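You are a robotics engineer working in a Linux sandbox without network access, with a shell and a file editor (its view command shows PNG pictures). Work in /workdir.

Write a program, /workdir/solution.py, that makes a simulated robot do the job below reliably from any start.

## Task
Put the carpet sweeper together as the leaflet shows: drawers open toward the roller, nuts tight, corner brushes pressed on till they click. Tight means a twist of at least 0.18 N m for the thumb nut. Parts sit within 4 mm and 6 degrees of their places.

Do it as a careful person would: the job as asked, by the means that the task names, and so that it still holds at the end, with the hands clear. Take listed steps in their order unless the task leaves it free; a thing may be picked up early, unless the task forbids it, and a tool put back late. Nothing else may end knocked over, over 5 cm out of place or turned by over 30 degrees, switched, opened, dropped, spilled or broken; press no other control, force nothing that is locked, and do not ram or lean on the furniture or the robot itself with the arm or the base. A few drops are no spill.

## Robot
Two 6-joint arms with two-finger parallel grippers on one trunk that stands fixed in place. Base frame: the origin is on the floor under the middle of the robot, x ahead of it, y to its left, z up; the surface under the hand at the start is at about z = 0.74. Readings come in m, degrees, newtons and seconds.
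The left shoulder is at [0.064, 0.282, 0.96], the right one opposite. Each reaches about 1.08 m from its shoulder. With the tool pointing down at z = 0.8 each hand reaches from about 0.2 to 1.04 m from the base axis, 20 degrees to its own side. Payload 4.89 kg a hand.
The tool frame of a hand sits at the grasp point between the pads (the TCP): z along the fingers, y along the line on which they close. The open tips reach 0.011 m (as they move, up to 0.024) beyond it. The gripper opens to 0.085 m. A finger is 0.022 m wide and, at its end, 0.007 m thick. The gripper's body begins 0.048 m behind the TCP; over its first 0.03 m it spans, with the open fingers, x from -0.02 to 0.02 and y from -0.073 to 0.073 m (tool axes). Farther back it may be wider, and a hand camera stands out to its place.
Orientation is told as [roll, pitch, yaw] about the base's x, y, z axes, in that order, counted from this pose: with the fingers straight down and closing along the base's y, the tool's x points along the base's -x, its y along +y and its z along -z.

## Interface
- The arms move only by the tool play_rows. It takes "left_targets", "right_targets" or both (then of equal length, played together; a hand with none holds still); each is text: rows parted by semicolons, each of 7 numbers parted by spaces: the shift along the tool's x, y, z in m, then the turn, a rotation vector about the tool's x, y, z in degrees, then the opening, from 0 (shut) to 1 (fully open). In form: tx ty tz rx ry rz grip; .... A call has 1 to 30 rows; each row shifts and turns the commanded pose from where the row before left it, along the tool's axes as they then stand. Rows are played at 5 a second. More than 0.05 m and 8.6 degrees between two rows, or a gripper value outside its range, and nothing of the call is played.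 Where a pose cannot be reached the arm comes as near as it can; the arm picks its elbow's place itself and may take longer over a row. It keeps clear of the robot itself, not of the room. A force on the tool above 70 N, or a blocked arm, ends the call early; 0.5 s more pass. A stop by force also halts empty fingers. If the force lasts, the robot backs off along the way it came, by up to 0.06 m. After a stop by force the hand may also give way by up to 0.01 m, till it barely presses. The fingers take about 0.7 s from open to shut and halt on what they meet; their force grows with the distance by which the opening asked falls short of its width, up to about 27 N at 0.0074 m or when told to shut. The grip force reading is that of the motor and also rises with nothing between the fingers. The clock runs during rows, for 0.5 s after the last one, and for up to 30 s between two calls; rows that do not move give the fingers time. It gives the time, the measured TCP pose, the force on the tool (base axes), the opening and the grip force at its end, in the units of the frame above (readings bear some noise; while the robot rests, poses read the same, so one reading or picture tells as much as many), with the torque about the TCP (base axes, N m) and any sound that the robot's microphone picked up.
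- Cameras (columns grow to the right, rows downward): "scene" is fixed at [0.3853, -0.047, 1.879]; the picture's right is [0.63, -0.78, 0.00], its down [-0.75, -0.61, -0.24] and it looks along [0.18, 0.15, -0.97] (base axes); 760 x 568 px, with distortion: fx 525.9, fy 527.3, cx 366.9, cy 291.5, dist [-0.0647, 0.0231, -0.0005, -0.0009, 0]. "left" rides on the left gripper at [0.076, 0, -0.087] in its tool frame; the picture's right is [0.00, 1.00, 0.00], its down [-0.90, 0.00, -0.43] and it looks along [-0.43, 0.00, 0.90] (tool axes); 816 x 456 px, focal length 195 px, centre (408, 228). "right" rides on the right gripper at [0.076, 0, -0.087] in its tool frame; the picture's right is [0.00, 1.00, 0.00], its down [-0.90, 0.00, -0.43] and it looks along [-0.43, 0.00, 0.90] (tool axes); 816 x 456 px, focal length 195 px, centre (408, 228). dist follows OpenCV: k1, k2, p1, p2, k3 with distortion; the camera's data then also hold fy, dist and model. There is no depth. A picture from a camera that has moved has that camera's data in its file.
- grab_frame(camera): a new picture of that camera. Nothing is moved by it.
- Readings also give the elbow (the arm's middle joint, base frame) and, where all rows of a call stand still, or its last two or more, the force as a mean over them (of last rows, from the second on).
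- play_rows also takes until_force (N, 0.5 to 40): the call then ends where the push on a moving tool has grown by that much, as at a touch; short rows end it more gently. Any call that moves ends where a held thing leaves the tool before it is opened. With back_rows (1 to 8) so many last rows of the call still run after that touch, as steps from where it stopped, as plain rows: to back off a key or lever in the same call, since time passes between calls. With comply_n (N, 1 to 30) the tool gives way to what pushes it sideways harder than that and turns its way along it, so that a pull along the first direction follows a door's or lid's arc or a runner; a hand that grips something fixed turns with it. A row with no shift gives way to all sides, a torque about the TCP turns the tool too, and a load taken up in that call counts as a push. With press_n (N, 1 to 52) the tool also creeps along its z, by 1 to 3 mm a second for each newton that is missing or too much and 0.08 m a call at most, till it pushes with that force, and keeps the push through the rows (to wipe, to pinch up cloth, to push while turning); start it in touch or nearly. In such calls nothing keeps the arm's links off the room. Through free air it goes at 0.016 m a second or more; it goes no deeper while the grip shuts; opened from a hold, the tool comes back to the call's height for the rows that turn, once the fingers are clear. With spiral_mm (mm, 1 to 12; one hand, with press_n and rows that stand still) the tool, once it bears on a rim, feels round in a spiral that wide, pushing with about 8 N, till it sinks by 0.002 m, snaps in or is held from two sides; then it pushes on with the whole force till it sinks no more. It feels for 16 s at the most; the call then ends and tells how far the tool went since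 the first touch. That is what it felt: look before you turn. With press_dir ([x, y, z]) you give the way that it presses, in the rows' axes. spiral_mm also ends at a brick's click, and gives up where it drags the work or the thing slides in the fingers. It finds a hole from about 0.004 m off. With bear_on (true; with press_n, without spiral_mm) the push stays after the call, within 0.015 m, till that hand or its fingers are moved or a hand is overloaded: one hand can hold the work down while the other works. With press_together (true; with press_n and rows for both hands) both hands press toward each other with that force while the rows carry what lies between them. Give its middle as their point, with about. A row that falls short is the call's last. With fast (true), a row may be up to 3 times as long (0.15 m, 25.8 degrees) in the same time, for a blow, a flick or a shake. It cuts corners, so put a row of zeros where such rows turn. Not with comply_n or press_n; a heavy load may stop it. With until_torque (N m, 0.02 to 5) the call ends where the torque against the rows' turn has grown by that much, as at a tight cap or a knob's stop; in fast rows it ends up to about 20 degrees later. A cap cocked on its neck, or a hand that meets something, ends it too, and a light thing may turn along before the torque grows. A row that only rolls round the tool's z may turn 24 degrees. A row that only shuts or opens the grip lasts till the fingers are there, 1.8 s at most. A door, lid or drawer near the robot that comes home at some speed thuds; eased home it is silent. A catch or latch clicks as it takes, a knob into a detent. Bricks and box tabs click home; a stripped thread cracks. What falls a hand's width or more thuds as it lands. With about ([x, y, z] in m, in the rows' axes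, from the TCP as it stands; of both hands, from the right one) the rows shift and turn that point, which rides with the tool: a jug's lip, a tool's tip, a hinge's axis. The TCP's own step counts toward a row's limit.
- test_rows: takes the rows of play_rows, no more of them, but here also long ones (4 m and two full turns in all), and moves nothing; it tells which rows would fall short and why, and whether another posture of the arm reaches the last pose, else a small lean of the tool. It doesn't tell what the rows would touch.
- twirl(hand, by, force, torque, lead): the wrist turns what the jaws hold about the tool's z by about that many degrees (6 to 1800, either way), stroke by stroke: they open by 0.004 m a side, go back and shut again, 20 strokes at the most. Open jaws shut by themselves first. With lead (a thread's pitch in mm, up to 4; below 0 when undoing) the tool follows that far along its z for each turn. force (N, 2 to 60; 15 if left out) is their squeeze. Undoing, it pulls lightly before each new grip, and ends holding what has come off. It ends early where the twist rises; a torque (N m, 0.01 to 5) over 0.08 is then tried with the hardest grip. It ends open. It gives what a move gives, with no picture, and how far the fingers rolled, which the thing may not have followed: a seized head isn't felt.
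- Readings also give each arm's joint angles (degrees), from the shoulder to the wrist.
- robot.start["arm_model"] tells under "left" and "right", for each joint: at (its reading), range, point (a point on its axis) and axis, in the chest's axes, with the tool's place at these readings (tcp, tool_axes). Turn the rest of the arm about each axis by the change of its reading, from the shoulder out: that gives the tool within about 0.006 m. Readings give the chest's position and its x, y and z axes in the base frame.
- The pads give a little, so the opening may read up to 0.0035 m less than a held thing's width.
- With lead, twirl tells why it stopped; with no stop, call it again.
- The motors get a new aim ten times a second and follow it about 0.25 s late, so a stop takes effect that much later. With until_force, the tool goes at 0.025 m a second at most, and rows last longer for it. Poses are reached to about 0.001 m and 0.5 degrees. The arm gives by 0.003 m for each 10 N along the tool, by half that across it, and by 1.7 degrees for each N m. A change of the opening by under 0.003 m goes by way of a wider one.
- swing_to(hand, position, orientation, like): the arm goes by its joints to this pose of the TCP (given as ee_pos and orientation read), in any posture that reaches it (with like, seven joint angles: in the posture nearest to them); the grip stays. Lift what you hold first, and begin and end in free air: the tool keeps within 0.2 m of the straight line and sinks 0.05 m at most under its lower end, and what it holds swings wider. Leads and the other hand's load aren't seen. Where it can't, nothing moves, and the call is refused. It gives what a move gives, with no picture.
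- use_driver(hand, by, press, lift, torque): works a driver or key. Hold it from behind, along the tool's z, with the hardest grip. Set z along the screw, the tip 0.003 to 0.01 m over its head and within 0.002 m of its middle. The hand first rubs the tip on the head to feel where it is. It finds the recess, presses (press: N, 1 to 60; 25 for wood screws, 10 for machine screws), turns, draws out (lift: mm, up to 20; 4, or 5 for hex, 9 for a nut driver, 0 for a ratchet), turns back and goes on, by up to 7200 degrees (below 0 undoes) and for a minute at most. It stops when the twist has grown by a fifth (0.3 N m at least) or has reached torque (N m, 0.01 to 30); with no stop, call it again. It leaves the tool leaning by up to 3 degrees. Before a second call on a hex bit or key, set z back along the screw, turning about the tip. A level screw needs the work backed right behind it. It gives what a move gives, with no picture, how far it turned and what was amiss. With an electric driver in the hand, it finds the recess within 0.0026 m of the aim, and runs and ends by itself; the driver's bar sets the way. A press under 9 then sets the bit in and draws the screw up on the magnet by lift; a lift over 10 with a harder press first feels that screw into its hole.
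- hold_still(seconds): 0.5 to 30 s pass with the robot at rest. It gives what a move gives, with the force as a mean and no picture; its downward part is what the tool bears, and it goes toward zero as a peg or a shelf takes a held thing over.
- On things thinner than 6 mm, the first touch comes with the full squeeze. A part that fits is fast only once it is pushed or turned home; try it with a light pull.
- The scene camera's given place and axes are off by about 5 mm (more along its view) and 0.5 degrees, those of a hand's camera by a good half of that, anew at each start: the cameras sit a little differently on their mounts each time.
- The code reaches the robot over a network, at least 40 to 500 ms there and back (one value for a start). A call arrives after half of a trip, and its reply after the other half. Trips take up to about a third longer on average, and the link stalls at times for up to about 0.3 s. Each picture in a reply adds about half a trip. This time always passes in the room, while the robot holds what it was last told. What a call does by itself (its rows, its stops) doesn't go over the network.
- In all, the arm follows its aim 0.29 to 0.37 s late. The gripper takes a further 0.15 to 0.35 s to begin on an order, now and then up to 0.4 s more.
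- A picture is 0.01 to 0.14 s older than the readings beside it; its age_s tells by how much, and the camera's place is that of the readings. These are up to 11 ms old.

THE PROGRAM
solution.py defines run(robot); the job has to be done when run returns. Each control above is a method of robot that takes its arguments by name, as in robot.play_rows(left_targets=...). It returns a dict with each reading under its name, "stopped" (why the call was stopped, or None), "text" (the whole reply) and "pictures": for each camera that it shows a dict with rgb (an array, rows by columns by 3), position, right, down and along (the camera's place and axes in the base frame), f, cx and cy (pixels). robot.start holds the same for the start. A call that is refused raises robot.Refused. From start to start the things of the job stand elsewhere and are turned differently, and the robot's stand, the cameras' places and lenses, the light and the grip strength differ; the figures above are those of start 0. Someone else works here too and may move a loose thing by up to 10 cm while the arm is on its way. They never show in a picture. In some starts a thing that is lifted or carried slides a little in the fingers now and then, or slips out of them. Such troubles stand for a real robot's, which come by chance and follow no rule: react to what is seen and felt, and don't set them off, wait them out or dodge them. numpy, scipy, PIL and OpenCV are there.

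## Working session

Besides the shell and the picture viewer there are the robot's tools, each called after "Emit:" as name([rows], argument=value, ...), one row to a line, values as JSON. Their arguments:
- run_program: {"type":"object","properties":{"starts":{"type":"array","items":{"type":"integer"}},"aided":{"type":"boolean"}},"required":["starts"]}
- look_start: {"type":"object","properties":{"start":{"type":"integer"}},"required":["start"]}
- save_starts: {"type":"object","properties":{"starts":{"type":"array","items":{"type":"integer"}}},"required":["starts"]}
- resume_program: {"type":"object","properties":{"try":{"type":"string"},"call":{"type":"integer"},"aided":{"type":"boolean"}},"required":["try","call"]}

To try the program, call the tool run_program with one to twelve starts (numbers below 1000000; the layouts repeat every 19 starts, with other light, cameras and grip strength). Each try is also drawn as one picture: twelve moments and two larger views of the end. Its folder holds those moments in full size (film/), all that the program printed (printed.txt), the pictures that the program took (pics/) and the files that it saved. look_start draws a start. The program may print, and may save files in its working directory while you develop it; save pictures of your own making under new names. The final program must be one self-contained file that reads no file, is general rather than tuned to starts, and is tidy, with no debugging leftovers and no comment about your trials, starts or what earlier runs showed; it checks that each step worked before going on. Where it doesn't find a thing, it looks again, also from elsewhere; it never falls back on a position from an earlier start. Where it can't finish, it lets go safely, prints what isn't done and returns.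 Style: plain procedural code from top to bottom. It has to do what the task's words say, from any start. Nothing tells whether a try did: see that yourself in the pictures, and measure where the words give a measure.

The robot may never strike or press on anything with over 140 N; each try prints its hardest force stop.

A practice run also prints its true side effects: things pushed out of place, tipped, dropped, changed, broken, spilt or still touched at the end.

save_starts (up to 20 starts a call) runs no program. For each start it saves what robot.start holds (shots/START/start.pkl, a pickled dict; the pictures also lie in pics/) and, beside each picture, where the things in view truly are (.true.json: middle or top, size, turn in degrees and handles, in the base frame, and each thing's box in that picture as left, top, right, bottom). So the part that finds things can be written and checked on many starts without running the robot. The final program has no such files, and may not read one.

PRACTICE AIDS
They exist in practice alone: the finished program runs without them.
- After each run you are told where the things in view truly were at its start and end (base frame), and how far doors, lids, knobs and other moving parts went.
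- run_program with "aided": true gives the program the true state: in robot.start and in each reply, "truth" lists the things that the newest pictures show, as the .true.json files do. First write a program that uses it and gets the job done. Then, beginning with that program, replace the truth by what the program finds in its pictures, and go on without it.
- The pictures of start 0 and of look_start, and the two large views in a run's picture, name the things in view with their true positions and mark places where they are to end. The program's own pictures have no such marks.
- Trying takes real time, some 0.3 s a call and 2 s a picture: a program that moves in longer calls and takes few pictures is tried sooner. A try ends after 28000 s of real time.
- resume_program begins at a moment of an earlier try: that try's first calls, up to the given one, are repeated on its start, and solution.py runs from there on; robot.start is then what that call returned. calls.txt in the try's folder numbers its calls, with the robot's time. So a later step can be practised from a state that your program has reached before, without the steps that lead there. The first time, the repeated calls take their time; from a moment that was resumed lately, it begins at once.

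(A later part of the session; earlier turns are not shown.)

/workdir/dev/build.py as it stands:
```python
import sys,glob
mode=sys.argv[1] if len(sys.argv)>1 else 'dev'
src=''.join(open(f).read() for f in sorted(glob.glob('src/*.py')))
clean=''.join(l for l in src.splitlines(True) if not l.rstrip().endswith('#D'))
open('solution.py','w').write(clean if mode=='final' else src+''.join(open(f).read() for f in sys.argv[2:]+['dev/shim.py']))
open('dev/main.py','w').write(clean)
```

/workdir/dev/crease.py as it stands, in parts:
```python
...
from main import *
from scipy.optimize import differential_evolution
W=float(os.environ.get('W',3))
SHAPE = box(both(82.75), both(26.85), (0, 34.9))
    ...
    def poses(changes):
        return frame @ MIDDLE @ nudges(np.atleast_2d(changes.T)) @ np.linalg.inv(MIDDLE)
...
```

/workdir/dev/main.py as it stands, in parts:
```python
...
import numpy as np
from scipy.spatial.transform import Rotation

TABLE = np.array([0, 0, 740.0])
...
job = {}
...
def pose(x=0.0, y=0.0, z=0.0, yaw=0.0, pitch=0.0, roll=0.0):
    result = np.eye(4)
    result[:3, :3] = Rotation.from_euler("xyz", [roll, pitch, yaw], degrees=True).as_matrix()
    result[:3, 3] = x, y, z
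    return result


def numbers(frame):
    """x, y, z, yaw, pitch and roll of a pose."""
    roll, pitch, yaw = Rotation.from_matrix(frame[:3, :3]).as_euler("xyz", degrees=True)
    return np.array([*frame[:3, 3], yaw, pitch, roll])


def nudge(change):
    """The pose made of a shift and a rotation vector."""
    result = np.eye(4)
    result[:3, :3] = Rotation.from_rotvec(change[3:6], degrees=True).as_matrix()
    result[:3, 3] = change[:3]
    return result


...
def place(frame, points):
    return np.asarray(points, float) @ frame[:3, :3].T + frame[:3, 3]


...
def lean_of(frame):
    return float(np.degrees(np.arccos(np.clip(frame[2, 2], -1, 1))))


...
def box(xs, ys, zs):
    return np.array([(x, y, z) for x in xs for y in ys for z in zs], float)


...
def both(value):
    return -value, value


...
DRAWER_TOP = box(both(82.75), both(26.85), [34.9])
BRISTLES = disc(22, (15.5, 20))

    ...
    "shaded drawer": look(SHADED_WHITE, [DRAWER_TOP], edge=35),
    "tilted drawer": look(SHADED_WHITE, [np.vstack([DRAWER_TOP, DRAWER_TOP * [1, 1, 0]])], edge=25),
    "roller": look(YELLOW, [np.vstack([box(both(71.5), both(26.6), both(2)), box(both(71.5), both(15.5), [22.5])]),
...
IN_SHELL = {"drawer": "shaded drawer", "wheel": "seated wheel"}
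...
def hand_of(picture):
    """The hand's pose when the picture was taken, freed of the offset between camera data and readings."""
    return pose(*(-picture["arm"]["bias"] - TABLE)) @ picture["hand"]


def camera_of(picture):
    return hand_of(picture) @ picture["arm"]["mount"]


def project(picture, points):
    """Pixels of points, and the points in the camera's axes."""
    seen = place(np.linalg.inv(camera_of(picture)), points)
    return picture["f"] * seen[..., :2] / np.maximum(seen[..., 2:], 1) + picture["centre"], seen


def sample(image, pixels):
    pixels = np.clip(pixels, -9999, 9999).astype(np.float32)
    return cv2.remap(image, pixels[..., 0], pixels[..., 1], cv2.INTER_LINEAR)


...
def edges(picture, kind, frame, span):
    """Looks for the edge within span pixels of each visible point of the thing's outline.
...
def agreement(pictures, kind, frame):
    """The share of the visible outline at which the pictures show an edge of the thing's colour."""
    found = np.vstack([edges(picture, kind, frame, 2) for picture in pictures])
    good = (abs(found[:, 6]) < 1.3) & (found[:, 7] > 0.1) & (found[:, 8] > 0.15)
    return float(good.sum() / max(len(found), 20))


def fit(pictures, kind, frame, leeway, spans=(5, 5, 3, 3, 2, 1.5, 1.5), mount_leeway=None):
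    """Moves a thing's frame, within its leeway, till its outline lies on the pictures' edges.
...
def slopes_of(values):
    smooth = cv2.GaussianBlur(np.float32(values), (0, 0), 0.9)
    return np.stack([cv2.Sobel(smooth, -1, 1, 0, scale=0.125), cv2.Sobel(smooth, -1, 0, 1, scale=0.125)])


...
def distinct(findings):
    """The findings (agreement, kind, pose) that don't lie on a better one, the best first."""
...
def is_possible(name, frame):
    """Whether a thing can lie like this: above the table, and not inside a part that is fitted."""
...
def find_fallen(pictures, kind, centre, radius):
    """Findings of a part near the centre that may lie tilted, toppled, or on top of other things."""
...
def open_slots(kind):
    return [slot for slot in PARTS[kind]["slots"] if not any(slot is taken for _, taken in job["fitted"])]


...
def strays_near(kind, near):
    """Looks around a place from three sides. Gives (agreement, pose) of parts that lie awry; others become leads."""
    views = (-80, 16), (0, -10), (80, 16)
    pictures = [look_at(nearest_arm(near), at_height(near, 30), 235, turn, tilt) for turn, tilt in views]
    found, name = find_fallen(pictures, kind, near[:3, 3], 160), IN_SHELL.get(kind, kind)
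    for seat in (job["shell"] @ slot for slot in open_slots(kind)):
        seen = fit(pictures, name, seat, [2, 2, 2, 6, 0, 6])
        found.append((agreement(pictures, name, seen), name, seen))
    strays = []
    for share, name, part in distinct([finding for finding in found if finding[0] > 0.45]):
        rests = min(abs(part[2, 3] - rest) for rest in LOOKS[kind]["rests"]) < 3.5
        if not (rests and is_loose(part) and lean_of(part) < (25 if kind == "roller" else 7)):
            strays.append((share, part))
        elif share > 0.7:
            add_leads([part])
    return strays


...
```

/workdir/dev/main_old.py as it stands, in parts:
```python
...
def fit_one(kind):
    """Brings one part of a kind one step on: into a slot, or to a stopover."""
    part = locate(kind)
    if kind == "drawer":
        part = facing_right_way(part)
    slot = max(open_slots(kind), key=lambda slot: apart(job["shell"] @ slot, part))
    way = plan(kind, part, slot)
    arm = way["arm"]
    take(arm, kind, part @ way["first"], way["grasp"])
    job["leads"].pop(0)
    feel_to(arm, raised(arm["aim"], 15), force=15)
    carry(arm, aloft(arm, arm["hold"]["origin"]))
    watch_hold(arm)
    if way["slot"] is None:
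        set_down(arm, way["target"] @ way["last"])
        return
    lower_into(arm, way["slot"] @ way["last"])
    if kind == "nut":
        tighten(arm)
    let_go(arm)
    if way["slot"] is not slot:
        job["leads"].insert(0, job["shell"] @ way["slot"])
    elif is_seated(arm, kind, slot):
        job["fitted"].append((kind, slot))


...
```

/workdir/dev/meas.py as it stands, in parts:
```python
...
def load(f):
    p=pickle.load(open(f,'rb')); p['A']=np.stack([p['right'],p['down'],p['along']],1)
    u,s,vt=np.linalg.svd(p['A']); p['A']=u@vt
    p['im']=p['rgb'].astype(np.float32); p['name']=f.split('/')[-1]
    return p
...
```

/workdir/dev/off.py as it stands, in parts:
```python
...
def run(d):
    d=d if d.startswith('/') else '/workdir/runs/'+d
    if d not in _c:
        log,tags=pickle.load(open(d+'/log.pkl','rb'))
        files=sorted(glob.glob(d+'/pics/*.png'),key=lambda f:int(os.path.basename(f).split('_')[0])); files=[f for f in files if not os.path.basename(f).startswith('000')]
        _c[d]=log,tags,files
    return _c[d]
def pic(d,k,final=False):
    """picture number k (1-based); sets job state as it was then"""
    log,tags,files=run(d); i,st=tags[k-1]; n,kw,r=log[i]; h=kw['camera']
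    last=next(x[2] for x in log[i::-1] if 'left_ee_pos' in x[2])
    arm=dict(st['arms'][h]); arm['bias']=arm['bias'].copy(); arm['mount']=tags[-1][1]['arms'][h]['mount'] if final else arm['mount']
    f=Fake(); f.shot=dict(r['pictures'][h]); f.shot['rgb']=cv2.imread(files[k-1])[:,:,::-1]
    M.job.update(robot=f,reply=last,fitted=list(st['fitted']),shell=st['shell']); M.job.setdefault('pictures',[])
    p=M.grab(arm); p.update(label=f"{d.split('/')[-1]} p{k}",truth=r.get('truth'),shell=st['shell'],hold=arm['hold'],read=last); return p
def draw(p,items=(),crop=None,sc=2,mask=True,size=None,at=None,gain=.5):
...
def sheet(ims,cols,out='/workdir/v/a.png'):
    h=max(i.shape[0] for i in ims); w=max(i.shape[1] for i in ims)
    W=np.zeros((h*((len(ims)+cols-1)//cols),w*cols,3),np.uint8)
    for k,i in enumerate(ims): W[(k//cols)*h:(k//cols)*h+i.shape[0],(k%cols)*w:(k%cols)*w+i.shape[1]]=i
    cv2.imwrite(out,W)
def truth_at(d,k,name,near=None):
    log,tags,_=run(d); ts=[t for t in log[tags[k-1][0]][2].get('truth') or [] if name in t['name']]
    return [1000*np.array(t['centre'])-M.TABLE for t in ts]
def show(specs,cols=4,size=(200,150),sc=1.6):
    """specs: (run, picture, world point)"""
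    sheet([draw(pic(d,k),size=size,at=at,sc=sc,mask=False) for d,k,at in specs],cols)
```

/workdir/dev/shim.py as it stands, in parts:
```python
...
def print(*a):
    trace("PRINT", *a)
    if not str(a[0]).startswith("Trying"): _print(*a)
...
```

View /workdir/v/a.png

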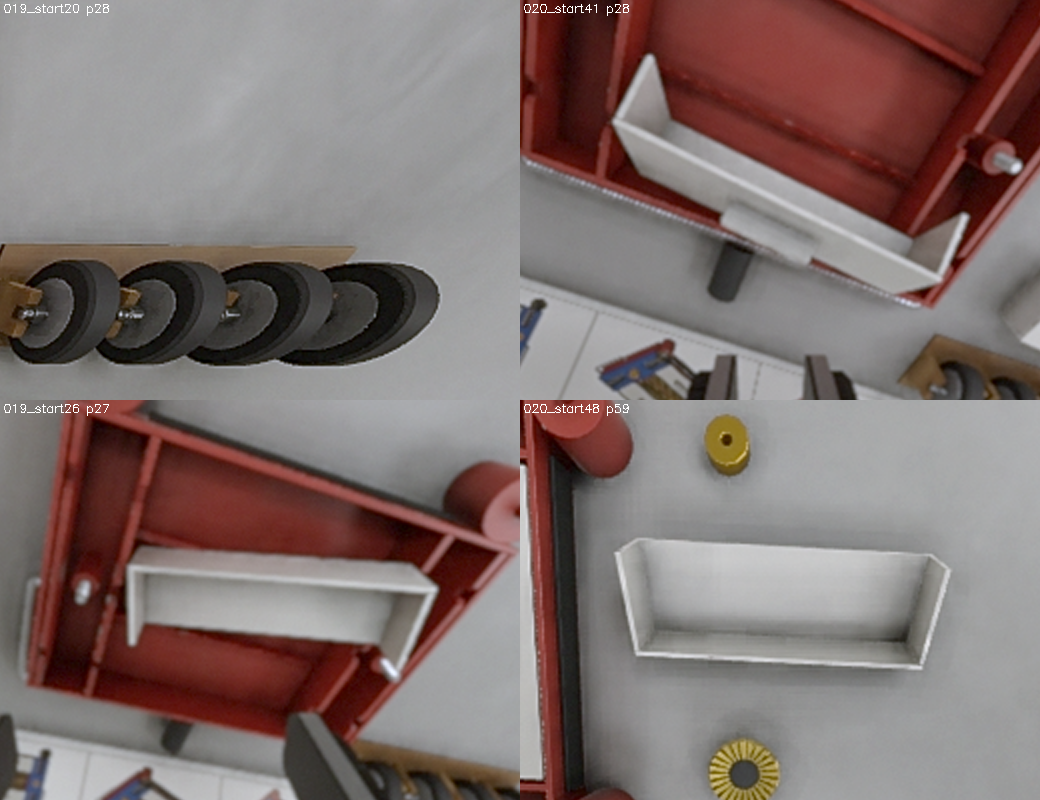

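```bash
cd /workdir; cp -r src dev/src_020
cat > src/25_tumbled.py <<'E'


# ---------------------------------------------------------------- finding a drawer that has tumbled

def creases_of(corners, inside):
    """Points on the edges of a box. Each row also tells the edge's direction, the box's bounds and whether it is a hollow."""
    rows = []
    for first in corners:
        for side in corners - first:
            if np.count_nonzero(side) == 1 and side.sum() > 0 and not (side[0] and first[1] < 0 and first[2] == 0):
                count = int(side.sum() / 18) + 1
                rows += [[*(first + side * (index + 0.5) / count), *np.sign(side), *corners[0], *corners[-1], inside]
                         for index in range(count)]
    return rows


# A drawer is open underneath and at -y. Poses are varied about its middle.
CREASES = np.float32(creases_of(DRAWER_BODY, False) + creases_of(box(both(79.75), (-26.85, 23.85), (0, 31.9)), True)
                     + creases_of(box(both(24.3), both(3.7), [48]), False))
SKIN = np.float32(np.vstack([box((-70, -25, 25, 70), (-18, 0, 18), [34]), box((-70, -25, 25, 70), [26], [12])]))
MIDDLE = pose(z=17.3)
FLIPS = np.array([pose()] * 7 + [pose(yaw=180), pose(roll=180), pose(pitch=180)])


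def crease_map(picture, blur):
    """For each pixel: the edges of white things (a vector at twice their angle), whether it is white, and whether free."""
    image = picture["image"]
    across, down = slopes_of(image.min(2))
    white = np.float32((image.min(2) > 0.5) & (np.ptp(image, axis=2) < 0.25 * image.max(2)))
    scale = cv2.dilate(white, np.ones((5, 5))) / (across ** 2 + down ** 2 + 0.015 ** 2)
    ways = np.dstack([(across ** 2 - down ** 2) * scale, 2 * across * down * scale])
    return np.float32(np.dstack([cv2.GaussianBlur(ways, (0, 0), blur), white, picture["free"]]))


def crease_match(pictures, maps, middles):
    """How well the pictures show a drawer's creases, from 0 to about 1, for each of many poses of its middle."""
    frames, sums = middles @ np.linalg.inv(MIDDLE), np.zeros((4, len(middles)))
    points, directions, lower, upper, inside = np.split(CREASES, [3, 6, 9, 12], axis=1)
    for picture, layers in zip(pictures, maps):
        views = np.float32(np.linalg.inv(camera_of(picture)) @ frames)
        axes, origins = views[:, :3, :3].transpose(0, 2, 1), views[:, None, :3, 3]
        seen = np.vstack([points, SKIN]) @ axes + origins
        flat = seen[..., :2] / np.maximum(seen[..., 2:], 1)
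        lines, skin = np.split(sample(layers, picture["f"] * flat + picture["centre"]), [len(points)], axis=1)
        ways = directions @ axes
        x, y = (ways[..., :2] - flat[:, :len(points)] * ways[..., 2:]).transpose(2, 0, 1)
        strength = -(lines[..., 0] * (x * x - y * y) + lines[..., 1] * 2 * x * y) / (x * x + y * y + 1e-6)
        sight = -origins @ views[:, :3, :3] - points + 1e-3
        exits = (np.where(sight > 0, upper, lower) - points) / sight
        first = np.minimum(np.minimum(exits[..., 0], exits[..., 1]), exits[..., 2])
        openings = (exits[..., 1] == first) & (sight[..., 1] < 0) | (exits[..., 2] == first) & (sight[..., 2] < 0)
        weight = np.where(inside.T, openings, first < 1e-4) * lines[..., 3] * np.hypot(x, y)
        sums += [layer.sum(1) for layer in (weight * strength, weight, skin[..., 2] * skin[..., 3], skin[..., 3])]
    above_table = (frames[:, 2, :3] @ DRAWER_BODY.T + frames[:, 2, 3:]).min(1) > -4
    return 1.2 * sums[0] / (sums[1] + 20) * (sums[2] / (sums[3] + 1)) ** 2 * above_table


def scattered(chance, count, spreads):
    """Poses spread at random, and rolled in any way."""
    rolls = np.outer(chance.uniform(-180, 180, count), [0, 0, 0, 1, 0, 0])
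    return nudge(chance.uniform(-1, 1, (count, 6)) * spreads) @ nudge(rolls)


def evolve(pictures, middles, rounds, chance):
    """Varies the best of many poses round by round. Gives the matches and poses that are kept, the best first."""
    for blur, kept, count in rounds:
        maps = [crease_map(picture, blur) for picture in pictures]
        marks = np.concatenate([crease_match(pictures, maps, some) for some in np.array_split(middles, len(middles) // 1000 + 1)])
        order = np.argsort(-marks)
        niches = np.round(np.c_[middles[order, :2, 3] / 30, middles[order, 2, 1:3] * 3, middles[order, :2, 0]])
        order = order[np.sort(np.unique(niches, axis=0, return_index=True)[1])[:kept]]
        best = middles[order]
        changes = chance.normal(size=(count, 6)) * [4, 1.5, 2, 3.5, 1, 0.8] * blur * chance.uniform(0.1, 1, (count, 1))
        changes[::4] = np.outer(chance.normal(size=len(changes[::4])), [12, 0, 0, 0, 0, 0])
        middles = np.vstack([best, chance.choice(best, count) @ nudge(changes) @ chance.choice(FLIPS, count)])
    return marks[order], best


def polish(pictures, middle):
    """The finding of a drawer whose middle is close to a pose."""
    for blur, leeway in (1.4, np.array([8, 8, 8, 14, 4, 3])), (0.7, np.array([5, 5, 5, 8, 2.5, 2])):
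        maps = [crease_map(picture, blur) for picture in pictures]
        best = differential_evolution(lambda changes: -crease_match(pictures, maps, middle @ nudge(changes.T)),
                                      np.c_[-leeway, leeway], "currenttobest1bin", maxiter=50, popsize=20, tol=0,
                                      recombination=0.95, polish=False, updating="deferred", vectorized=True)
        middle = middle @ nudge(best.x)
    frame = middle @ np.linalg.inv(MIDDLE)
    return -best.fun * is_possible("tilted drawer", frame), "tilted drawer", frame


def find_drawers(pictures, centre, radius):
    """Findings of drawers near the centre, on whatever side they lie."""
    chance = np.random.default_rng()
    middles = pose(*centre[:2], 42) @ scattered(chance, 40000, [radius, radius, 25, 0, 0, 90])
    marks, middles = evolve(pictures, middles, [(4, 600, 10000), (4, 400, 6000), (3, 300, 4000), (3, 300, 1)], chance)
    found = []
    for _, _, rough in distinct([(mark, "drawer", middle) for mark, middle in zip(marks, middles)])[:4]:
        middles = np.vstack([[rough], pose(*rough[:3, 3], numbers(rough)[3]) @ scattered(chance, 4000, [25, 30, 20, 0, 6, 6])])
        rounds = [(blur, int(10 * blur), 1200) for blur in (4, 4, 3, 3, 2, 2, 1.4, 1.4, 1, 1)]
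        found.append(polish(pictures, evolve(pictures, middles, rounds, chance)[1][0]))
    return found
E
python3 - <<'E'
import re
def sub(f,a,b):
    s=open(f).read(); assert s.count(a)==1,(f,a,s.count(a)); open(f,'w').write(s.replace(a,b))
f='src/10_base.py'
sub(f,"from scipy.spatial","from scipy.optimize import differential_evolution\nfrom scipy.spatial")
sub(f,'''    """The pose made of a shift and a rotation vector."""
    result = np.eye(4)
    result[:3, :3] = Rotation.from_rotvec(change[3:6], degrees=True).as_matrix()
    result[:3, 3] = change[:3]
''','''    """The pose made of a shift and a rotation vector, or many such poses."""
    result = np.tile(np.eye(4), (*change.shape[:-1], 1, 1))
    result[..., :3, :3] = Rotation.from_rotvec(change[..., 3:], degrees=True).as_matrix()
    result[..., :3, 3] = change[..., :3]
''')
sub(f,"BRISTLES = ","DRAWER_BODY = box(both(82.75), both(26.85), (0, 34.9))\nBRISTLES = ")
sub(f,"[np.vstack([DRAWER_TOP, DRAWER_TOP * [1, 1, 0]])]","[DRAWER_BODY]")
f='src/40_look.py'
sub(f,'''    found, name = find_fallen(pictures, kind, near[:3, 3], 160), IN_SHELL.get(kind, kind)
    for seat in (job["shell"] @ slot for slot in open_slots(kind)):
        seen = fit(pictures, name, seat, [2, 2, 2, 6, 0, 6])
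        found.append((agreement(pictures, name, seen), name, seen))
''','''    if kind == "drawer":
        found = find_drawers(pictures, near[:3, 3], 160)
    else:
        found, name = find_fallen(pictures, kind, near[:3, 3], 160), IN_SHELL.get(kind, kind)
        for seat in (job["shell"] @ slot for slot in open_slots(kind)):
            seen = fit(pictures, name, seat, [2, 2, 2, 6, 0, 6])
            found.append((agreement(pictures, name, seen), name, seen))
''')
E
python3 dev/build.py dev; cd dev; export OMP_NUM_THREADS=1; cat > crt.py <<'E'
from off import *
from main import *
CASES=[('019_start20',29),('019_start26',28),('019_start36',35),('019_start23',28),('019_start34',36),('019_start19',28),('020_start41',29),('020_start41',32),('020_start48',60),('019_start35',63)]
def one(a):
    import time
    d,k=a; P=[pic(d,j) for j in (k-2,k-1,k)]; c=place(hand_of(P[1]),[-76.3+27,0,86.7-225]); t0=time.time()
    T={tuple(t['centre']):t for p in P for t in p['truth'] if t['name']=='dust drawer'}
    T=[(1000*np.array(t['centre'])-TABLE,t['tilt']) for t in T.values()]
    F=[(s,f) for s,_,f in find_drawers(P,c,160)]; out=f'{d} p{k} {time.time()-t0:.0f}s:'
    cen=lambda f:place(f,[0,0,24])
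    for t,tilt in T:
        if np.linalg.norm((t-c)[:2])>170: continue
        near=[(s,f) for s,f in F if np.linalg.norm(cen(f)-t)<45]
        out+=f' [z{t[2]:.0f} t{tilt}:'+''.join(f' {s:.2f} e{np.linalg.norm(cen(f)-t):.0f} r{numbers(f)[5]:.0f} p{numbers(f)[4]:.0f};' for s,f in sorted(near,key=lambda x:-x[0])[:3])+']'
    out+=' false %.2f'%max([s for s,f in F if all(np.linalg.norm(cen(f)-t)>=45 for t,_ in T)]+[0])
    return out,(d,k,F,job['shell'])
if __name__=='__main__':
    from multiprocessing import Pool
    cv2.setNumThreads(1); R=[]
    with Pool(2) as p:
        for r,x in p.imap(one,CASES): print(r); R.append(x)
    pickle.dump(R,open('crt.pkl','wb'))
E
python3 crt.py
```

```text
Traceback (most recent call last):
  File "<stdin>", line 15, in <module>
  File "<stdin>", line 3, in sub
AssertionError: ('src/10_base.py', 'BRISTLES = ', 0)
Traceback (most recent call last):
  File "/workdir/dev/crt.py", line 1, in <module>
    from off import *
  File "/workdir/dev/off.py", line 4, in <module>
    import main as M
  File "/workdir/dev/main.py", line 553, in <module>
    CREASES = np.float32(creases_of(DRAWER_BODY, False) + creases_of(box(both(79.75), (-26.85, 23.85), (0, 31.9)), True)
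                                    ^^^^^^^^^^^
NameError: name 'DRAWER_BODY' is not defined. Did you mean: 'DRAWER_TOP'?
```

```bash
cd /workdir; wc -l src/*; cat > dev/sub.py <<'E'
import glob
def sub(a,b):
    hits=[f for f in glob.glob('/workdir/src/*.py') if a in open(f).read()]
    assert len(hits)==1 and open(hits[0]).read().count(a)==1,(a,hits)
    s=open(hits[0]).read(); open(hits[0],'w').write(s.replace(a,b))
E
PYTHONPATH=dev python3 - <<'E'
from sub import sub
sub("BRISTLES = ","DRAWER_BODY = box(both(82.75), both(26.85), (0, 34.9))\nBRISTLES = ")
sub("[np.vstack([DRAWER_TOP, DRAWER_TOP * [1, 1, 0]])]","[DRAWER_BODY]")
sub('''    found, name = find_fallen(pictures, kind, near[:3, 3], 160), IN_SHELL.get(kind, kind)
    for seat in (job["shell"] @ slot for slot in open_slots(kind)):
        seen = fit(pictures, name, seat, [2, 2, 2, 6, 0, 6])
        found.append((agreement(pictures, name, seen), name, seen))
''','''    if kind == "drawer":
        found = find_drawers(pictures, near[:3, 3], 160)
    else:
        found, name = find_fallen(pictures, kind, near[:3, 3], 160), IN_SHELL.get(kind, kind)
        for seat in (job["shell"] @ slot for slot in open_slots(kind)):
            seen = fit(pictures, name, seat, [2, 2, 2, 6, 0, 6])
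            found.append((agreement(pictures, name, seen), name, seen))
''')
E
python3 dev/build.py dev; cd dev; export OMP_NUM_THREADS=1; python3 crt.py
```

```text
   90 src/10_base.py
  446 src/20_vision.py
  101 src/25_tumbled.py
  144 src/30_motion.py
  179 src/40_look.py
  439 src/50_task.py
 1399 totalmultiprocessing.pool.RemoteTraceback: 
"""
Traceback (most recent call last):
TypeError: polish.<locals>.<lambda>() takes 1 positional argument but 18 were given

The above exception was the direct cause of the following exception:

Traceback (most recent call last):
TypeError: The map-like callable must be of the form f(func, iterable)

The above exception was the direct cause of the following exception:

Traceback (most recent call last):
  File "/workdir/dev/crt.py", line 9, in one
    F=[(s,f) for s,_,f in find_drawers(P,c,160)]; out=f'{d} p{k} {time.time()-t0:.0f}s:'
                          ~~~~~~~~~~~~^^^^^^^^^
  File "/workdir/dev/main.py", line 636, in find_drawers
    found.append(polish(pictures, evolve(pictures, middles, rounds, chance)[1][0]))
                 ~~~~~~^^^^^^^^^^^^^^^^^^^^^^^^^^^^^^^^^^^^^^^^^^^^^^^^^^^^^^^^^^^
  File "/workdir/dev/main.py", line 619, in polish
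    best = differential_evolution(lambda changes: -crease_match(pictures, maps, middle @ nudge(changes.T)),
RuntimeError: The map-like callable must be of the form f(func, iterable), returning a sequence of numbers the same length as 'iterable'
"""

The above exception was the direct cause of the following exception:

Traceback (most recent call last):
  File "/workdir/dev/crt.py", line 21, in <module>
    for r,x in p.imap(one,CASES): print(r); R.append(x)
               ~~~~~~^^^^^^^^^^^
RuntimeError: The map-like callable must be of the form f(func, iterable), returning a sequence of numbers the same length as 'iterable'
```

```bash
cd /workdir; PYTHONPATH=dev python3 - <<'E'
from sub import sub
sub("from scipy.optimize import differential_evolution\n","")
sub('''def polish(pictures, middle):
    """The finding of a drawer whose middle is close to a pose."""
    for blur, leeway in (1.4, np.array([8, 8, 8, 14, 4, 3])), (0.7, np.array([5, 5, 5, 8, 2.5, 2])):
        maps = [crease_map(picture, blur) for picture in pictures]
        best = differential_evolution(lambda changes: -crease_match(pictures, maps, middle @ nudge(changes.T)),
                                      np.c_[-leeway, leeway], "currenttobest1bin", maxiter=50, popsize=20, tol=0,
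                                      recombination=0.95, polish=False, updating="deferred", vectorized=True)
        middle = middle @ nudge(best.x)
    frame = middle @ np.linalg.inv(MIDDLE)
    return -best.fun * is_possible("tilted drawer", frame), "tilted drawer", frame
''','''def polish(pictures, middle, chance):
    """The finding of a drawer whose middle is close to a pose, by differential evolution."""
    for blur, leeway in (1.4, [8, 8, 8, 14, 4, 3]), (0.7, [5, 5, 5, 8, 2.5, 2]):
        maps = [crease_map(picture, blur) for picture in pictures]
        changes, marks = np.zeros((120, 6)), np.zeros(120)
        trials = chance.uniform(-1, 1, changes.shape) * leeway
        for _ in range(45):
            matches = crease_match(pictures, maps, middle @ nudge(trials))
            changes, marks = np.where((matches > marks)[:, None], trials, changes), np.maximum(matches, marks)
            trials = 0.3 * changes + 0.7 * (changes[marks.argmax()] + chance.permutation(changes) - chance.permutation(changes))
        middle = middle @ nudge(changes[marks.argmax()])
    frame = middle @ np.linalg.inv(MIDDLE)
    return marks.max() * is_possible("tilted drawer", frame), "tilted drawer", frame
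''')
sub("rounds, chance)[1][0]))","rounds, chance)[1][0], chance))")
E
python3 dev/build.py dev; cd dev; export OMP_NUM_THREADS=1; python3 crt.py 2>&1 | tail -12; python3 crt.py 2>&1 | tail -12
```

```text
019_start20 p29 44s: [z48 t89: 0.79 e3 r-89 p14;] false 0.52
019_start26 p28 46s: [z36 t170: 0.76 e6 r-174 p12;] false 0.54
019_start36 p35 42s: [z51 t133: 0.73 e1 r-136 p14;] [z27 t0: 0.00 e0 r0 p0;] false 0.44
019_start23 p28 43s: [z45 t33: 0.94 e1 r33 p-4; 0.94 e1 r33 p-4;] false 0.45
019_start34 p36 42s: [z27 t0: 0.00 e1 r3 p0;] [z44 t33: 0.90 e0 r34 p4;] false 0.52
019_start19 p28 42s: [z31 t17: 0.84 e1 r-14 p-0; 0.84 e1 r-14 p-0; 0.84 e1 r-14 p-0;] false 0.39
020_start41 p29 45s: [z54 t54: 0.88 e1 r-54 p10;] false 0.52
020_start41 p32 44s: [z54 t54: 0.90 e1 r-54 p11;] false 0.44
020_start48 p60 34s: [z23 t151: 0.74 e3 r-144 p0; 0.74 e3 r-144 p0;] [z27 t0: 0.00 e2 r-0 p-0;] false 0.00
019_start35 p63 44s: [z36 t72:] [z27 t0: 0.00 e4 r10 p-0;] false 0.49
019_start20 p29 42s: [z48 t89: 0.79 e1 r-90 p12; 0.79 e1 r-89 p12;] false 0.52
019_start26 p28 42s: [z36 t170: 0.76 e6 r-174 p12;] false 0.51
019_start36 p35 45s: [z51 t133: 0.56 e38 r-150 p0;] [z27 t0: 0.00 e0 r0 p0;] false 0.45
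019_start23 p28 45s: [z45 t33: 0.94 e1 r33 p-5;] false 0.48
019_start34 p36 42s: [z27 t0: 0.00 e1 r3 p0;] [z44 t33: 0.90 e0 r34 p4;] false 0.52
019_start19 p28 41s: [z31 t17: 0.84 e1 r-14 p-0; 0.84 e1 r-14 p-0;] false 0.39
020_start41 p29 44s: [z54 t54: 0.88 e1 r-54 p10;] false 0.52
020_start41 p32 45s: [z54 t54: 0.90 e1 r-54 p11;] false 0.52
020_start48 p60 38s: [z23 t151: 0.74 e3 r-144 p0; 0.73 e3 r-143 p-0;] [z27 t0: 0.00 e5 r61 p-0;] false 0.00
019_start35 p63 47s: [z36 t72: 0.00 e2 r-75 p3;] [z27 t0: 0.00 e4 r10 p0;] false 0.47
```

```bash
cd /workdir/dev; export OMP_NUM_THREADS=1; uptime; cat > prof.py <<'E'
from crt import *
import cProfile,pstats
cv2.setNumThreads(1)
cProfile.run("print(one(CASES[2])[0])","p.out"); pstats.Stats("p.out").sort_stats('tottime').print_stats(8)
E
python3 prof.py | tail -18; python3 - <<'E'
from off import *
T=truth_at('019_start35',62,'drawer'); print(T)
show([('019_start35',k,T[0]) for k in (61,62,63)]+[('019_start36',k,truth_at('019_start36',34,'drawer')[0]) for k in (33,34,35)],cols=3,size=(240,200),sc=1.5)
E
```

```text
 06:05:29 up 11:25,  0 users,  load average: 1.19, 1.59, 1.39
Tue Dec 22 06:06:14 2026    p.out

         256542 function calls (256530 primitive calls) in 44.500 seconds

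   Ordered by: internal time
   List reduced from 321 to 8 due to restriction <8>

   ncalls  tottime  percall  cumtime  percall filename:lineno(function)
     8293   20.880    0.003   20.880    0.003 {method 'reduce' of 'numpy.ufunc' objects}
      516   14.040    0.027   18.186    0.035 /workdir/dev/main.py:570(crease_match)
     1548    2.466    0.002    2.466    0.002 {remap}
      312    1.268    0.004    1.268    0.004 {GaussianBlur}
      156    0.983    0.006   25.156    0.161 /workdir/dev/main.py:560(crease_map)
       88    0.297    0.003    0.297    0.003 {method 'argsort' of 'numpy.ndarray' objects}


[array([776.,  33.,  36.]), array([645.,  32.,  27.])]
```

View /workdir/v/a.png

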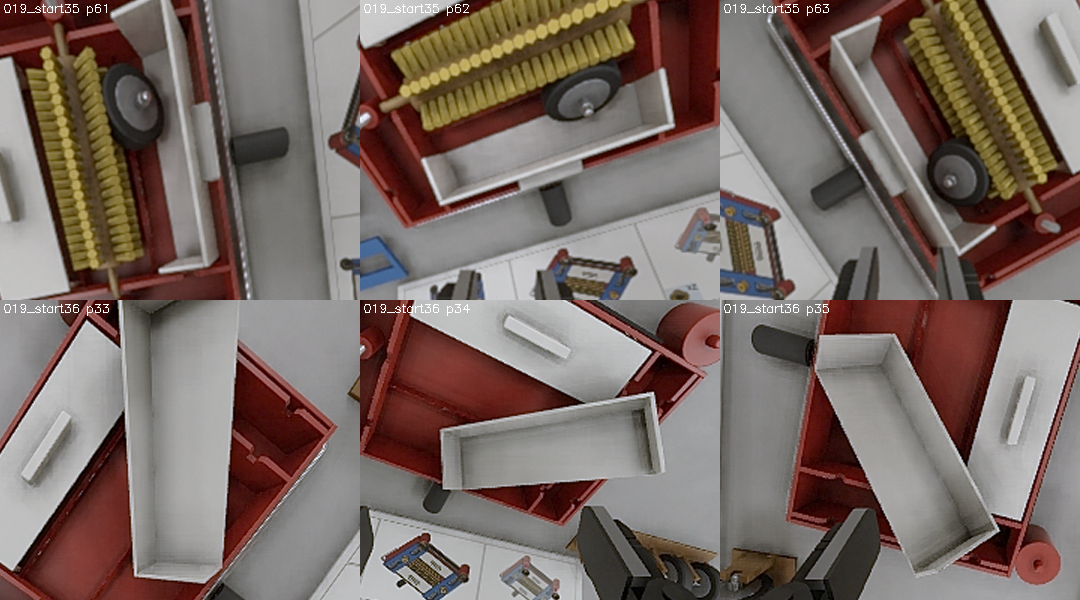

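```bash
cd /workdir; PYTHONPATH=dev python3 - <<'E'
from sub import sub
sub("def crease_match(pictures, maps, middles):\n    \"\"\"How well the pictures show a drawer's creases, from 0 to about 1, for each of many poses of its middle.\"\"\"",
    "def crease_match(maps, middles):\n    \"\"\"How well pictures with their crease maps show a drawer, from 0 to about 1, for many poses of its middle.\"\"\"")
sub("for picture, layers in zip(pictures, maps):","for picture, layers in maps:")
sub("def evolve(pictures, middles","def evolve(maps, middles")
sub('''        maps = [crease_map(picture, blur) for picture in pictures]
        marks = np.concatenate([crease_match(pictures, maps, some) for''','''        marks = np.concatenate([crease_match(maps[blur], some) for''')
sub("def polish(pictures,","def polish(maps,")
sub('''        maps = [crease_map(picture, blur) for picture in pictures]
        changes, marks''','''        changes, marks''')
sub("crease_match(pictures, maps, middle @","crease_match(maps[blur], middle @")
sub('''    chance = np.random.default_rng()
''','''    chance = np.random.default_rng()
    maps = {blur: [(picture, crease_map(picture, blur)) for picture in pictures] for blur in (4, 3, 2, 1.4, 0.7)}
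''')
sub("evolve(pictures, middles, [(4","evolve(maps, middles, [(4")
sub('''        rounds = [(blur, int(10 * blur), 1200) for blur in (4, 4, 3, 3, 2, 2, 1.4, 1.4, 1, 1)]
        found.append(polish(pictures, evolve(pictures, middles, rounds, chance)[1][0], chance))
''','''        rounds = [(blur, int(10 * blur), 1500) for blur in (4, 4, 3, 3, 2, 2, 1.4, 1.4)]
        marks, middles = evolve(maps, middles, rounds, chance)
        found += [polish(maps, middle, chance) for middle in middles[:3][marks[:3] > max(0.85 * marks[0], 0.3)]]
''')
E
python3 dev/build.py dev; cd dev; export OMP_NUM_THREADS=1; cat > crt2.py <<'E'
from crt import *
from multiprocessing import Pool
cv2.setNumThreads(1)
with Pool(2) as p:
    for r,x in p.imap(one,[CASES[i] for i in [2]*10+[0]*4+[1]*4+[8]*4+[6]*4]): print(r)
E
python3 crt2.py
```

```text
019_start36 p35 29s: [z51 t133: 0.73 e1 r-136 p14; 0.73 e1 r-136 p14;] [z27 t0: 0.00 e0 r0 p0; 0.00 e2 r-6 p-0; 0.00 e3 r-6 p-0;] false 0.45
019_start36 p35 30s: [z51 t133: 0.73 e1 r-136 p14; 0.73 e1 r-136 p14; 0.57 e32 r-149 p1;] [z27 t0: 0.00 e0 r0 p0; 0.00 e3 r-6 p-0; 0.00 e3 r-6 p-0;] false 0.45
019_start36 p35 31s: [z51 t133: 0.57 e32 r-149 p2; 0.57 e32 r-149 p1; 0.56 e33 r-150 p-3;] [z27 t0: 0.00 e0 r0 p0; 0.00 e3 r-6 p0; 0.00 e0 r0 p0;] false 0.46
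019_start36 p35 33s: [z51 t133: 0.73 e1 r-136 p14; 0.73 e1 r-136 p14; 0.73 e1 r-136 p14;] [z27 t0: 0.00 e3 r-6 p0; 0.00 e1 r0 p0; 0.00 e3 r-6 p-0;] false 0.45
019_start36 p35 33s: [z51 t133: 0.73 e1 r-136 p14; 0.57 e32 r-149 p1; 0.56 e33 r-150 p-3;] [z27 t0: 0.00 e0 r0 p0; 0.00 e2 r-6 p-0; 0.00 e0 r0 p0;] false 0.47
019_start36 p35 33s: [z51 t133: 0.73 e1 r-136 p14; 0.73 e1 r-136 p14; 0.73 e1 r-136 p14;] [z27 t0: 0.00 e3 r-6 p0; 0.00 e0 r0 p0; 0.00 e3 r-5 p0;] false 0.46
019_start36 p35 28s: [z51 t133: 0.73 e1 r-136 p14; 0.73 e1 r-136 p14; 0.73 e1 r-136 p14;] [z27 t0: 0.00 e0 r0 p0; 0.00 e3 r-6 p-0; 0.00 e3 r-6 p0;] false 0.45
019_start36 p35 29s: [z51 t133: 0.73 e1 r-136 p14; 0.73 e1 r-136 p14; 0.73 e1 r-136 p14;] [z27 t0: 0.00 e0 r0 p0; 0.00 e3 r-6 p0; 0.00 e3 r-6 p-0;] false 0.45
019_start36 p35 31s: [z51 t133: 0.73 e1 r-136 p14; 0.73 e1 r-136 p14; 0.57 e32 r-149 p1;] [z27 t0: 0.00 e0 r0 p0; 0.00 e3 r-6 p-0; 0.00 e3 r-6 p-0;] false 0.45
019_start36 p35 31s: [z51 t133: 0.73 e1 r-136 p14; 0.73 e1 r-136 p14; 0.73 e1 r-136 p14;] [z27 t0: 0.00 e3 r-6 p0; 0.00 e0 r0 p0; 0.00 e2 r-6 p-0;] false 0.47
019_start20 p29 27s: [z48 t89: 0.79 e1 r-89 p12;] false 0.52
019_start20 p29 28s: [z48 t89: 0.79 e1 r-89 p12; 0.78 e2 r-87 p15; 0.62 e11 r109 p8;] false 0.52
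019_start20 p29 31s: [z48 t89: 0.79 e1 r-90 p12; 0.62 e11 r109 p8; 0.54 e19 r84 p2;] false 0.52
019_start20 p29 29s: [z48 t89: 0.79 e1 r-89 p12;] false 0.51
019_start26 p28 27s: [z36 t170: 0.76 e6 r-174 p12; 0.76 e6 r-174 p12;] false 0.51
019_start26 p28 32s: [z36 t170: 0.76 e6 r-174 p12; 0.76 e6 r-174 p12; 0.68 e6 r-124 p-7;] false 0.54
019_start26 p28 32s: [z36 t170: 0.76 e6 r-174 p12; 0.76 e5 r-174 p12; 0.68 e6 r-124 p-8;] false 0.54
019_start26 p28 31s: [z36 t170: 0.76 e6 r-174 p12; 0.76 e6 r-174 p12;] false 0.51
020_start48 p60 32s: [z23 t151: 0.74 e3 r-144 p0; 0.74 e3 r-144 p0; 0.74 e3 r-144 p0;] [z27 t0: 0.00 e2 r-0 p-0; 0.00 e2 r-0 p-0;] false 0.00
020_start48 p60 34s: [z23 t151: 0.74 e3 r-144 p0; 0.74 e3 r-144 p0; 0.74 e3 r-144 p0;] [z27 t0: 0.00 e2 r-0 p-0; 0.00 e2 r-0 p-0; 0.00 e2 r-0 p-0;] false 0.00
020_start48 p60 30s: [z23 t151: 0.74 e3 r-144 p0; 0.74 e3 r-145 p0; 0.74 e3 r-144 p0;] [z27 t0: 0.00 e2 r-0 p-0; 0.00 e2 r-0 p-0;] false 0.46
020_start48 p60 30s: [z23 t151: 0.74 e3 r-144 p0; 0.74 e3 r-144 p0; 0.74 e3 r-144 p0;] [z27 t0: 0.00 e2 r-0 p-0; 0.00 e2 r-0 p-0; 0.00 e5 r61 p-0;] false 0.00
020_start41 p29 29s: [z54 t54: 0.88 e1 r-54 p10; 0.88 e1 r-54 p10; 0.88 e1 r-54 p10;] false 0.52
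020_start41 p29 26s: [z54 t54: 0.88 e1 r-54 p10; 0.88 e1 r-54 p10;] false 0.52
020_start41 p29 28s: [z54 t54: 0.88 e1 r-54 p10; 0.88 e1 r-54 p10;] false 0.52
020_start41 p29 28s: [z54 t54: 0.88 e1 r-54 p10; 0.88 e1 r-54 p10; 0.88 e1 r-54 p10;] false 0.52
```

```bash
cd /workdir/dev; export OMP_NUM_THREADS=1; cat > crv.py <<'E'
from crt import *
R=pickle.load(open('crt.pkl','rb'))
ims=[]
for i,roll in (8,-151),(1,None):
    d,k,F,sh=R[i]; P=[pic(d,j) for j in (k-2,k-1,k)]
    t=[t for t in P[1]['truth'] if t['name']=='dust drawer' and t['tilt']>5][0]; T=1000*np.array(t['centre'])-TABLE; print(t)
    s,f=max(F,key=lambda x:x[0]); n=numbers(f); print(n,place(f,[0,0,24])-T, place(f,DRAWER_BODY)[:,2].min(), place(f,box(both(24),both(4),[48]))[:,2].min())
    if roll: f=pose(*T,n[3],n[4],roll)@pose(z=-24)
    for p in P:
        im=draw(p,sc=2.5,mask=False,gain=.6)
        for r,(u,v) in zip(CREASES,project(p,place(f,CREASES[:,:3]))[0]): cv2.circle(im,(int((u+.5)*2.5),int((v+.5)*2.5)),1,(0,0,255) if r[12] else (0,200,0),-1)
        u,v=project(p,T[None])[0][0]*2.5; u=int(np.clip(u-230,0,2040-460)); v=int(np.clip(v-230,0,1140-460)); ims.append(im[v:v+460,u:u+460])
sheet(ims,3)
E
python3 crv.py
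```

```text
{'name': 'dust drawer', 'centre': [0.585, -0.163, 0.763], 'size': [0.166, 0.054, 0.048], 'yaw': -178.0, 'tilt': 151, 'foot_top_z': [0.729, 0.797], 'handles': [[0.585, -0.172, 0.747]]}
[ 586.23 -149.96   40.13 -178.68    0.05 -144.44] [ 1.57 -0.91 -2.4 ] -3.955080932517852 -1.27125789834475
{'name': 'dust drawer', 'centre': [0.788, -0.008, 0.776], 'size': [0.166, 0.054, 0.048], 'yaw': -75.0, 'tilt': 170, 'foot_top_z': [0.737, 0.815], 'handles': [[0.788, -0.005, 0.758]]}
[ 787.9   -10.94   54.41  -73.69   12.2  -173.96] [ 0.91  2.61 -4.92] 0.2320376638595505 2.267714350919931
```

View /workdir/v/a.png

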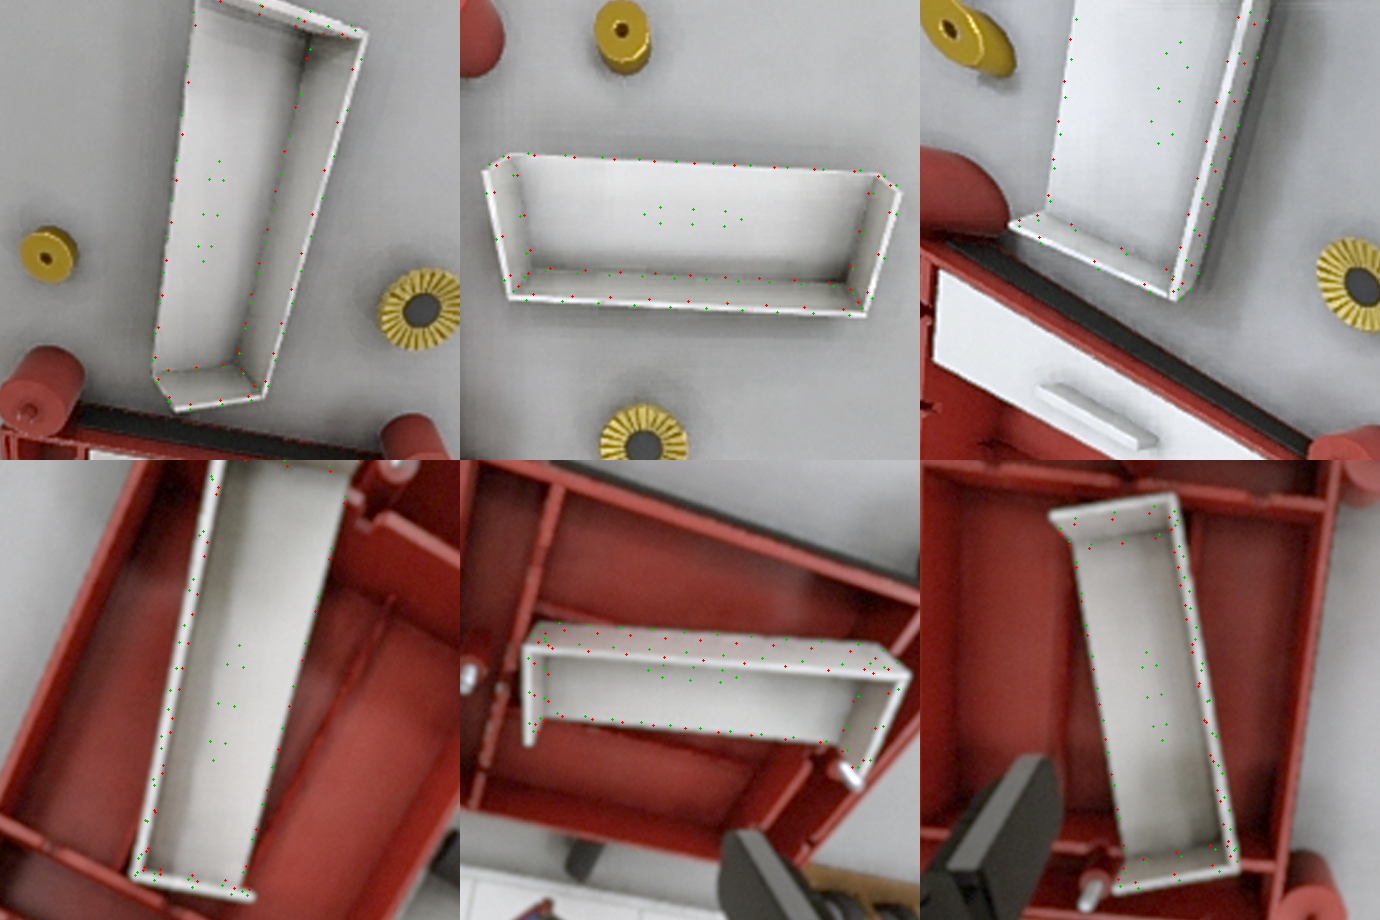

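```bash
cd /workdir; PYTHONPATH=dev python3 - <<'E'
from sub import sub
sub('''def creases_of(corners, inside):
    """Points on the edges of a box. Each row also tells the edge's direction, the box's bounds and whether it is a hollow."""
    rows = []
''','''def creases_of(corners, inside):
    """Points on a box's edges. Each row also tells the edge's direction, the box that may hide it, and if it is inside."""
    rows, bounds = [], (corners if inside else DRAWER_BODY)[[0, -1]].ravel()
''')
sub("*np.sign(side), *corners[0], *corners[-1], inside]\n                         for index","*np.sign(side), *bounds, inside] for index")
sub("first[2] == 0","first[2] < 5")
E
python3 dev/build.py dev; cd dev; export OMP_NUM_THREADS=1; cat > crm.py <<'E'
from crt import *
import main
R=pickle.load(open('crt.pkl','rb'))
def go(i):
    d,k,F,sh=R[i]; P=[pic(d,j) for j in (k-2,k-1,k)]
    t=[t for p in P for t in p['truth'] if t['name']=='dust drawer' and t['tilt']>5][0]; T=1000*np.array(t['centre'])-TABLE
    s,f=max(F,key=lambda x:x[0]); out=f'{d} t{t["tilt"]}'
    maps={b:[(p,crease_map(p,b)) for p in P] for b in (1.4,.7)}
    for z0,W,top in (0,3,3),(1,3,3),(2,3,3),(1,2.5,2.5),(1,3,2),(1,3,4),(1,3.7,3.7):
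        main.DRAWER_BODY=B=box(both(82.75),both(26.85),(z0,34.9))
        main.CREASES=np.float32(creases_of(B,False)+creases_of(box(both(82.75-W),(-26.85,26.85-W),(z0,34.9-top)),True)+creases_of(box(both(24.3),both(3.7),[48]),False))
        s,_,g=polish(maps,f@MIDDLE,np.random.default_rng(0))
        out+=f' | {s:.2f} t{lean_of(g):.0f} z{(place(g,[0,0,24])-T)[2]:+.0f}'
    return out
from multiprocessing import Pool
cv2.setNumThreads(1)
with Pool(2) as p: print(*p.map(go,[0,1,3,4,5,6,8]),sep='\n')
E
python3 crm.py
```

```text
019_start20 t89 | 0.80 t88 z+2 | 0.79 t90 z-1 | 0.75 t90 z-0 | 0.78 t89 z-0 | 0.78 t90 z-1 | 0.77 t91 z-1 | 0.76 t91 z-1
019_start26 t170 | 0.82 t167 z-4 | 0.81 t167 z-4 | 0.81 t167 z-4 | 0.82 t167 z-5 | 0.82 t167 z-3 | 0.81 t167 z-5 | 0.81 t167 z-4
019_start23 t33 | 0.94 t33 z+1 | 0.95 t33 z+1 | 0.94 t34 z+1 | 0.95 t33 z+1 | 0.95 t33 z+1 | 0.95 t33 z+1 | 0.95 t33 z+1
019_start34 t33 | 0.90 t35 z-0 | 0.90 t35 z-0 | 0.89 t35 z-0 | 0.90 t35 z-0 | 0.90 t35 z-0 | 0.90 t35 z-0 | 0.90 t35 z-0
019_start19 t17 | 0.84 t14 z-1 | 0.85 t14 z-0 | 0.85 t15 z-0 | 0.85 t14 z-0 | 0.85 t14 z-0 | 0.85 t15 z-0 | 0.85 t14 z-0
020_start41 t54 | 0.88 t55 z+1 | 0.89 t55 z+1 | 0.88 t55 z+1 | 0.88 t55 z+1 | 0.88 t54 z+1 | 0.89 t57 z-0 | 0.89 t56 z+1
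020_start48 t151 | 0.80 t141 z+0 | 0.80 t140 z+0 | 0.81 t144 z-2 | 0.82 t144 z-2 | 0.80 t140 z+0 | 0.79 t141 z+0 | 0.78 t143 z-2
```

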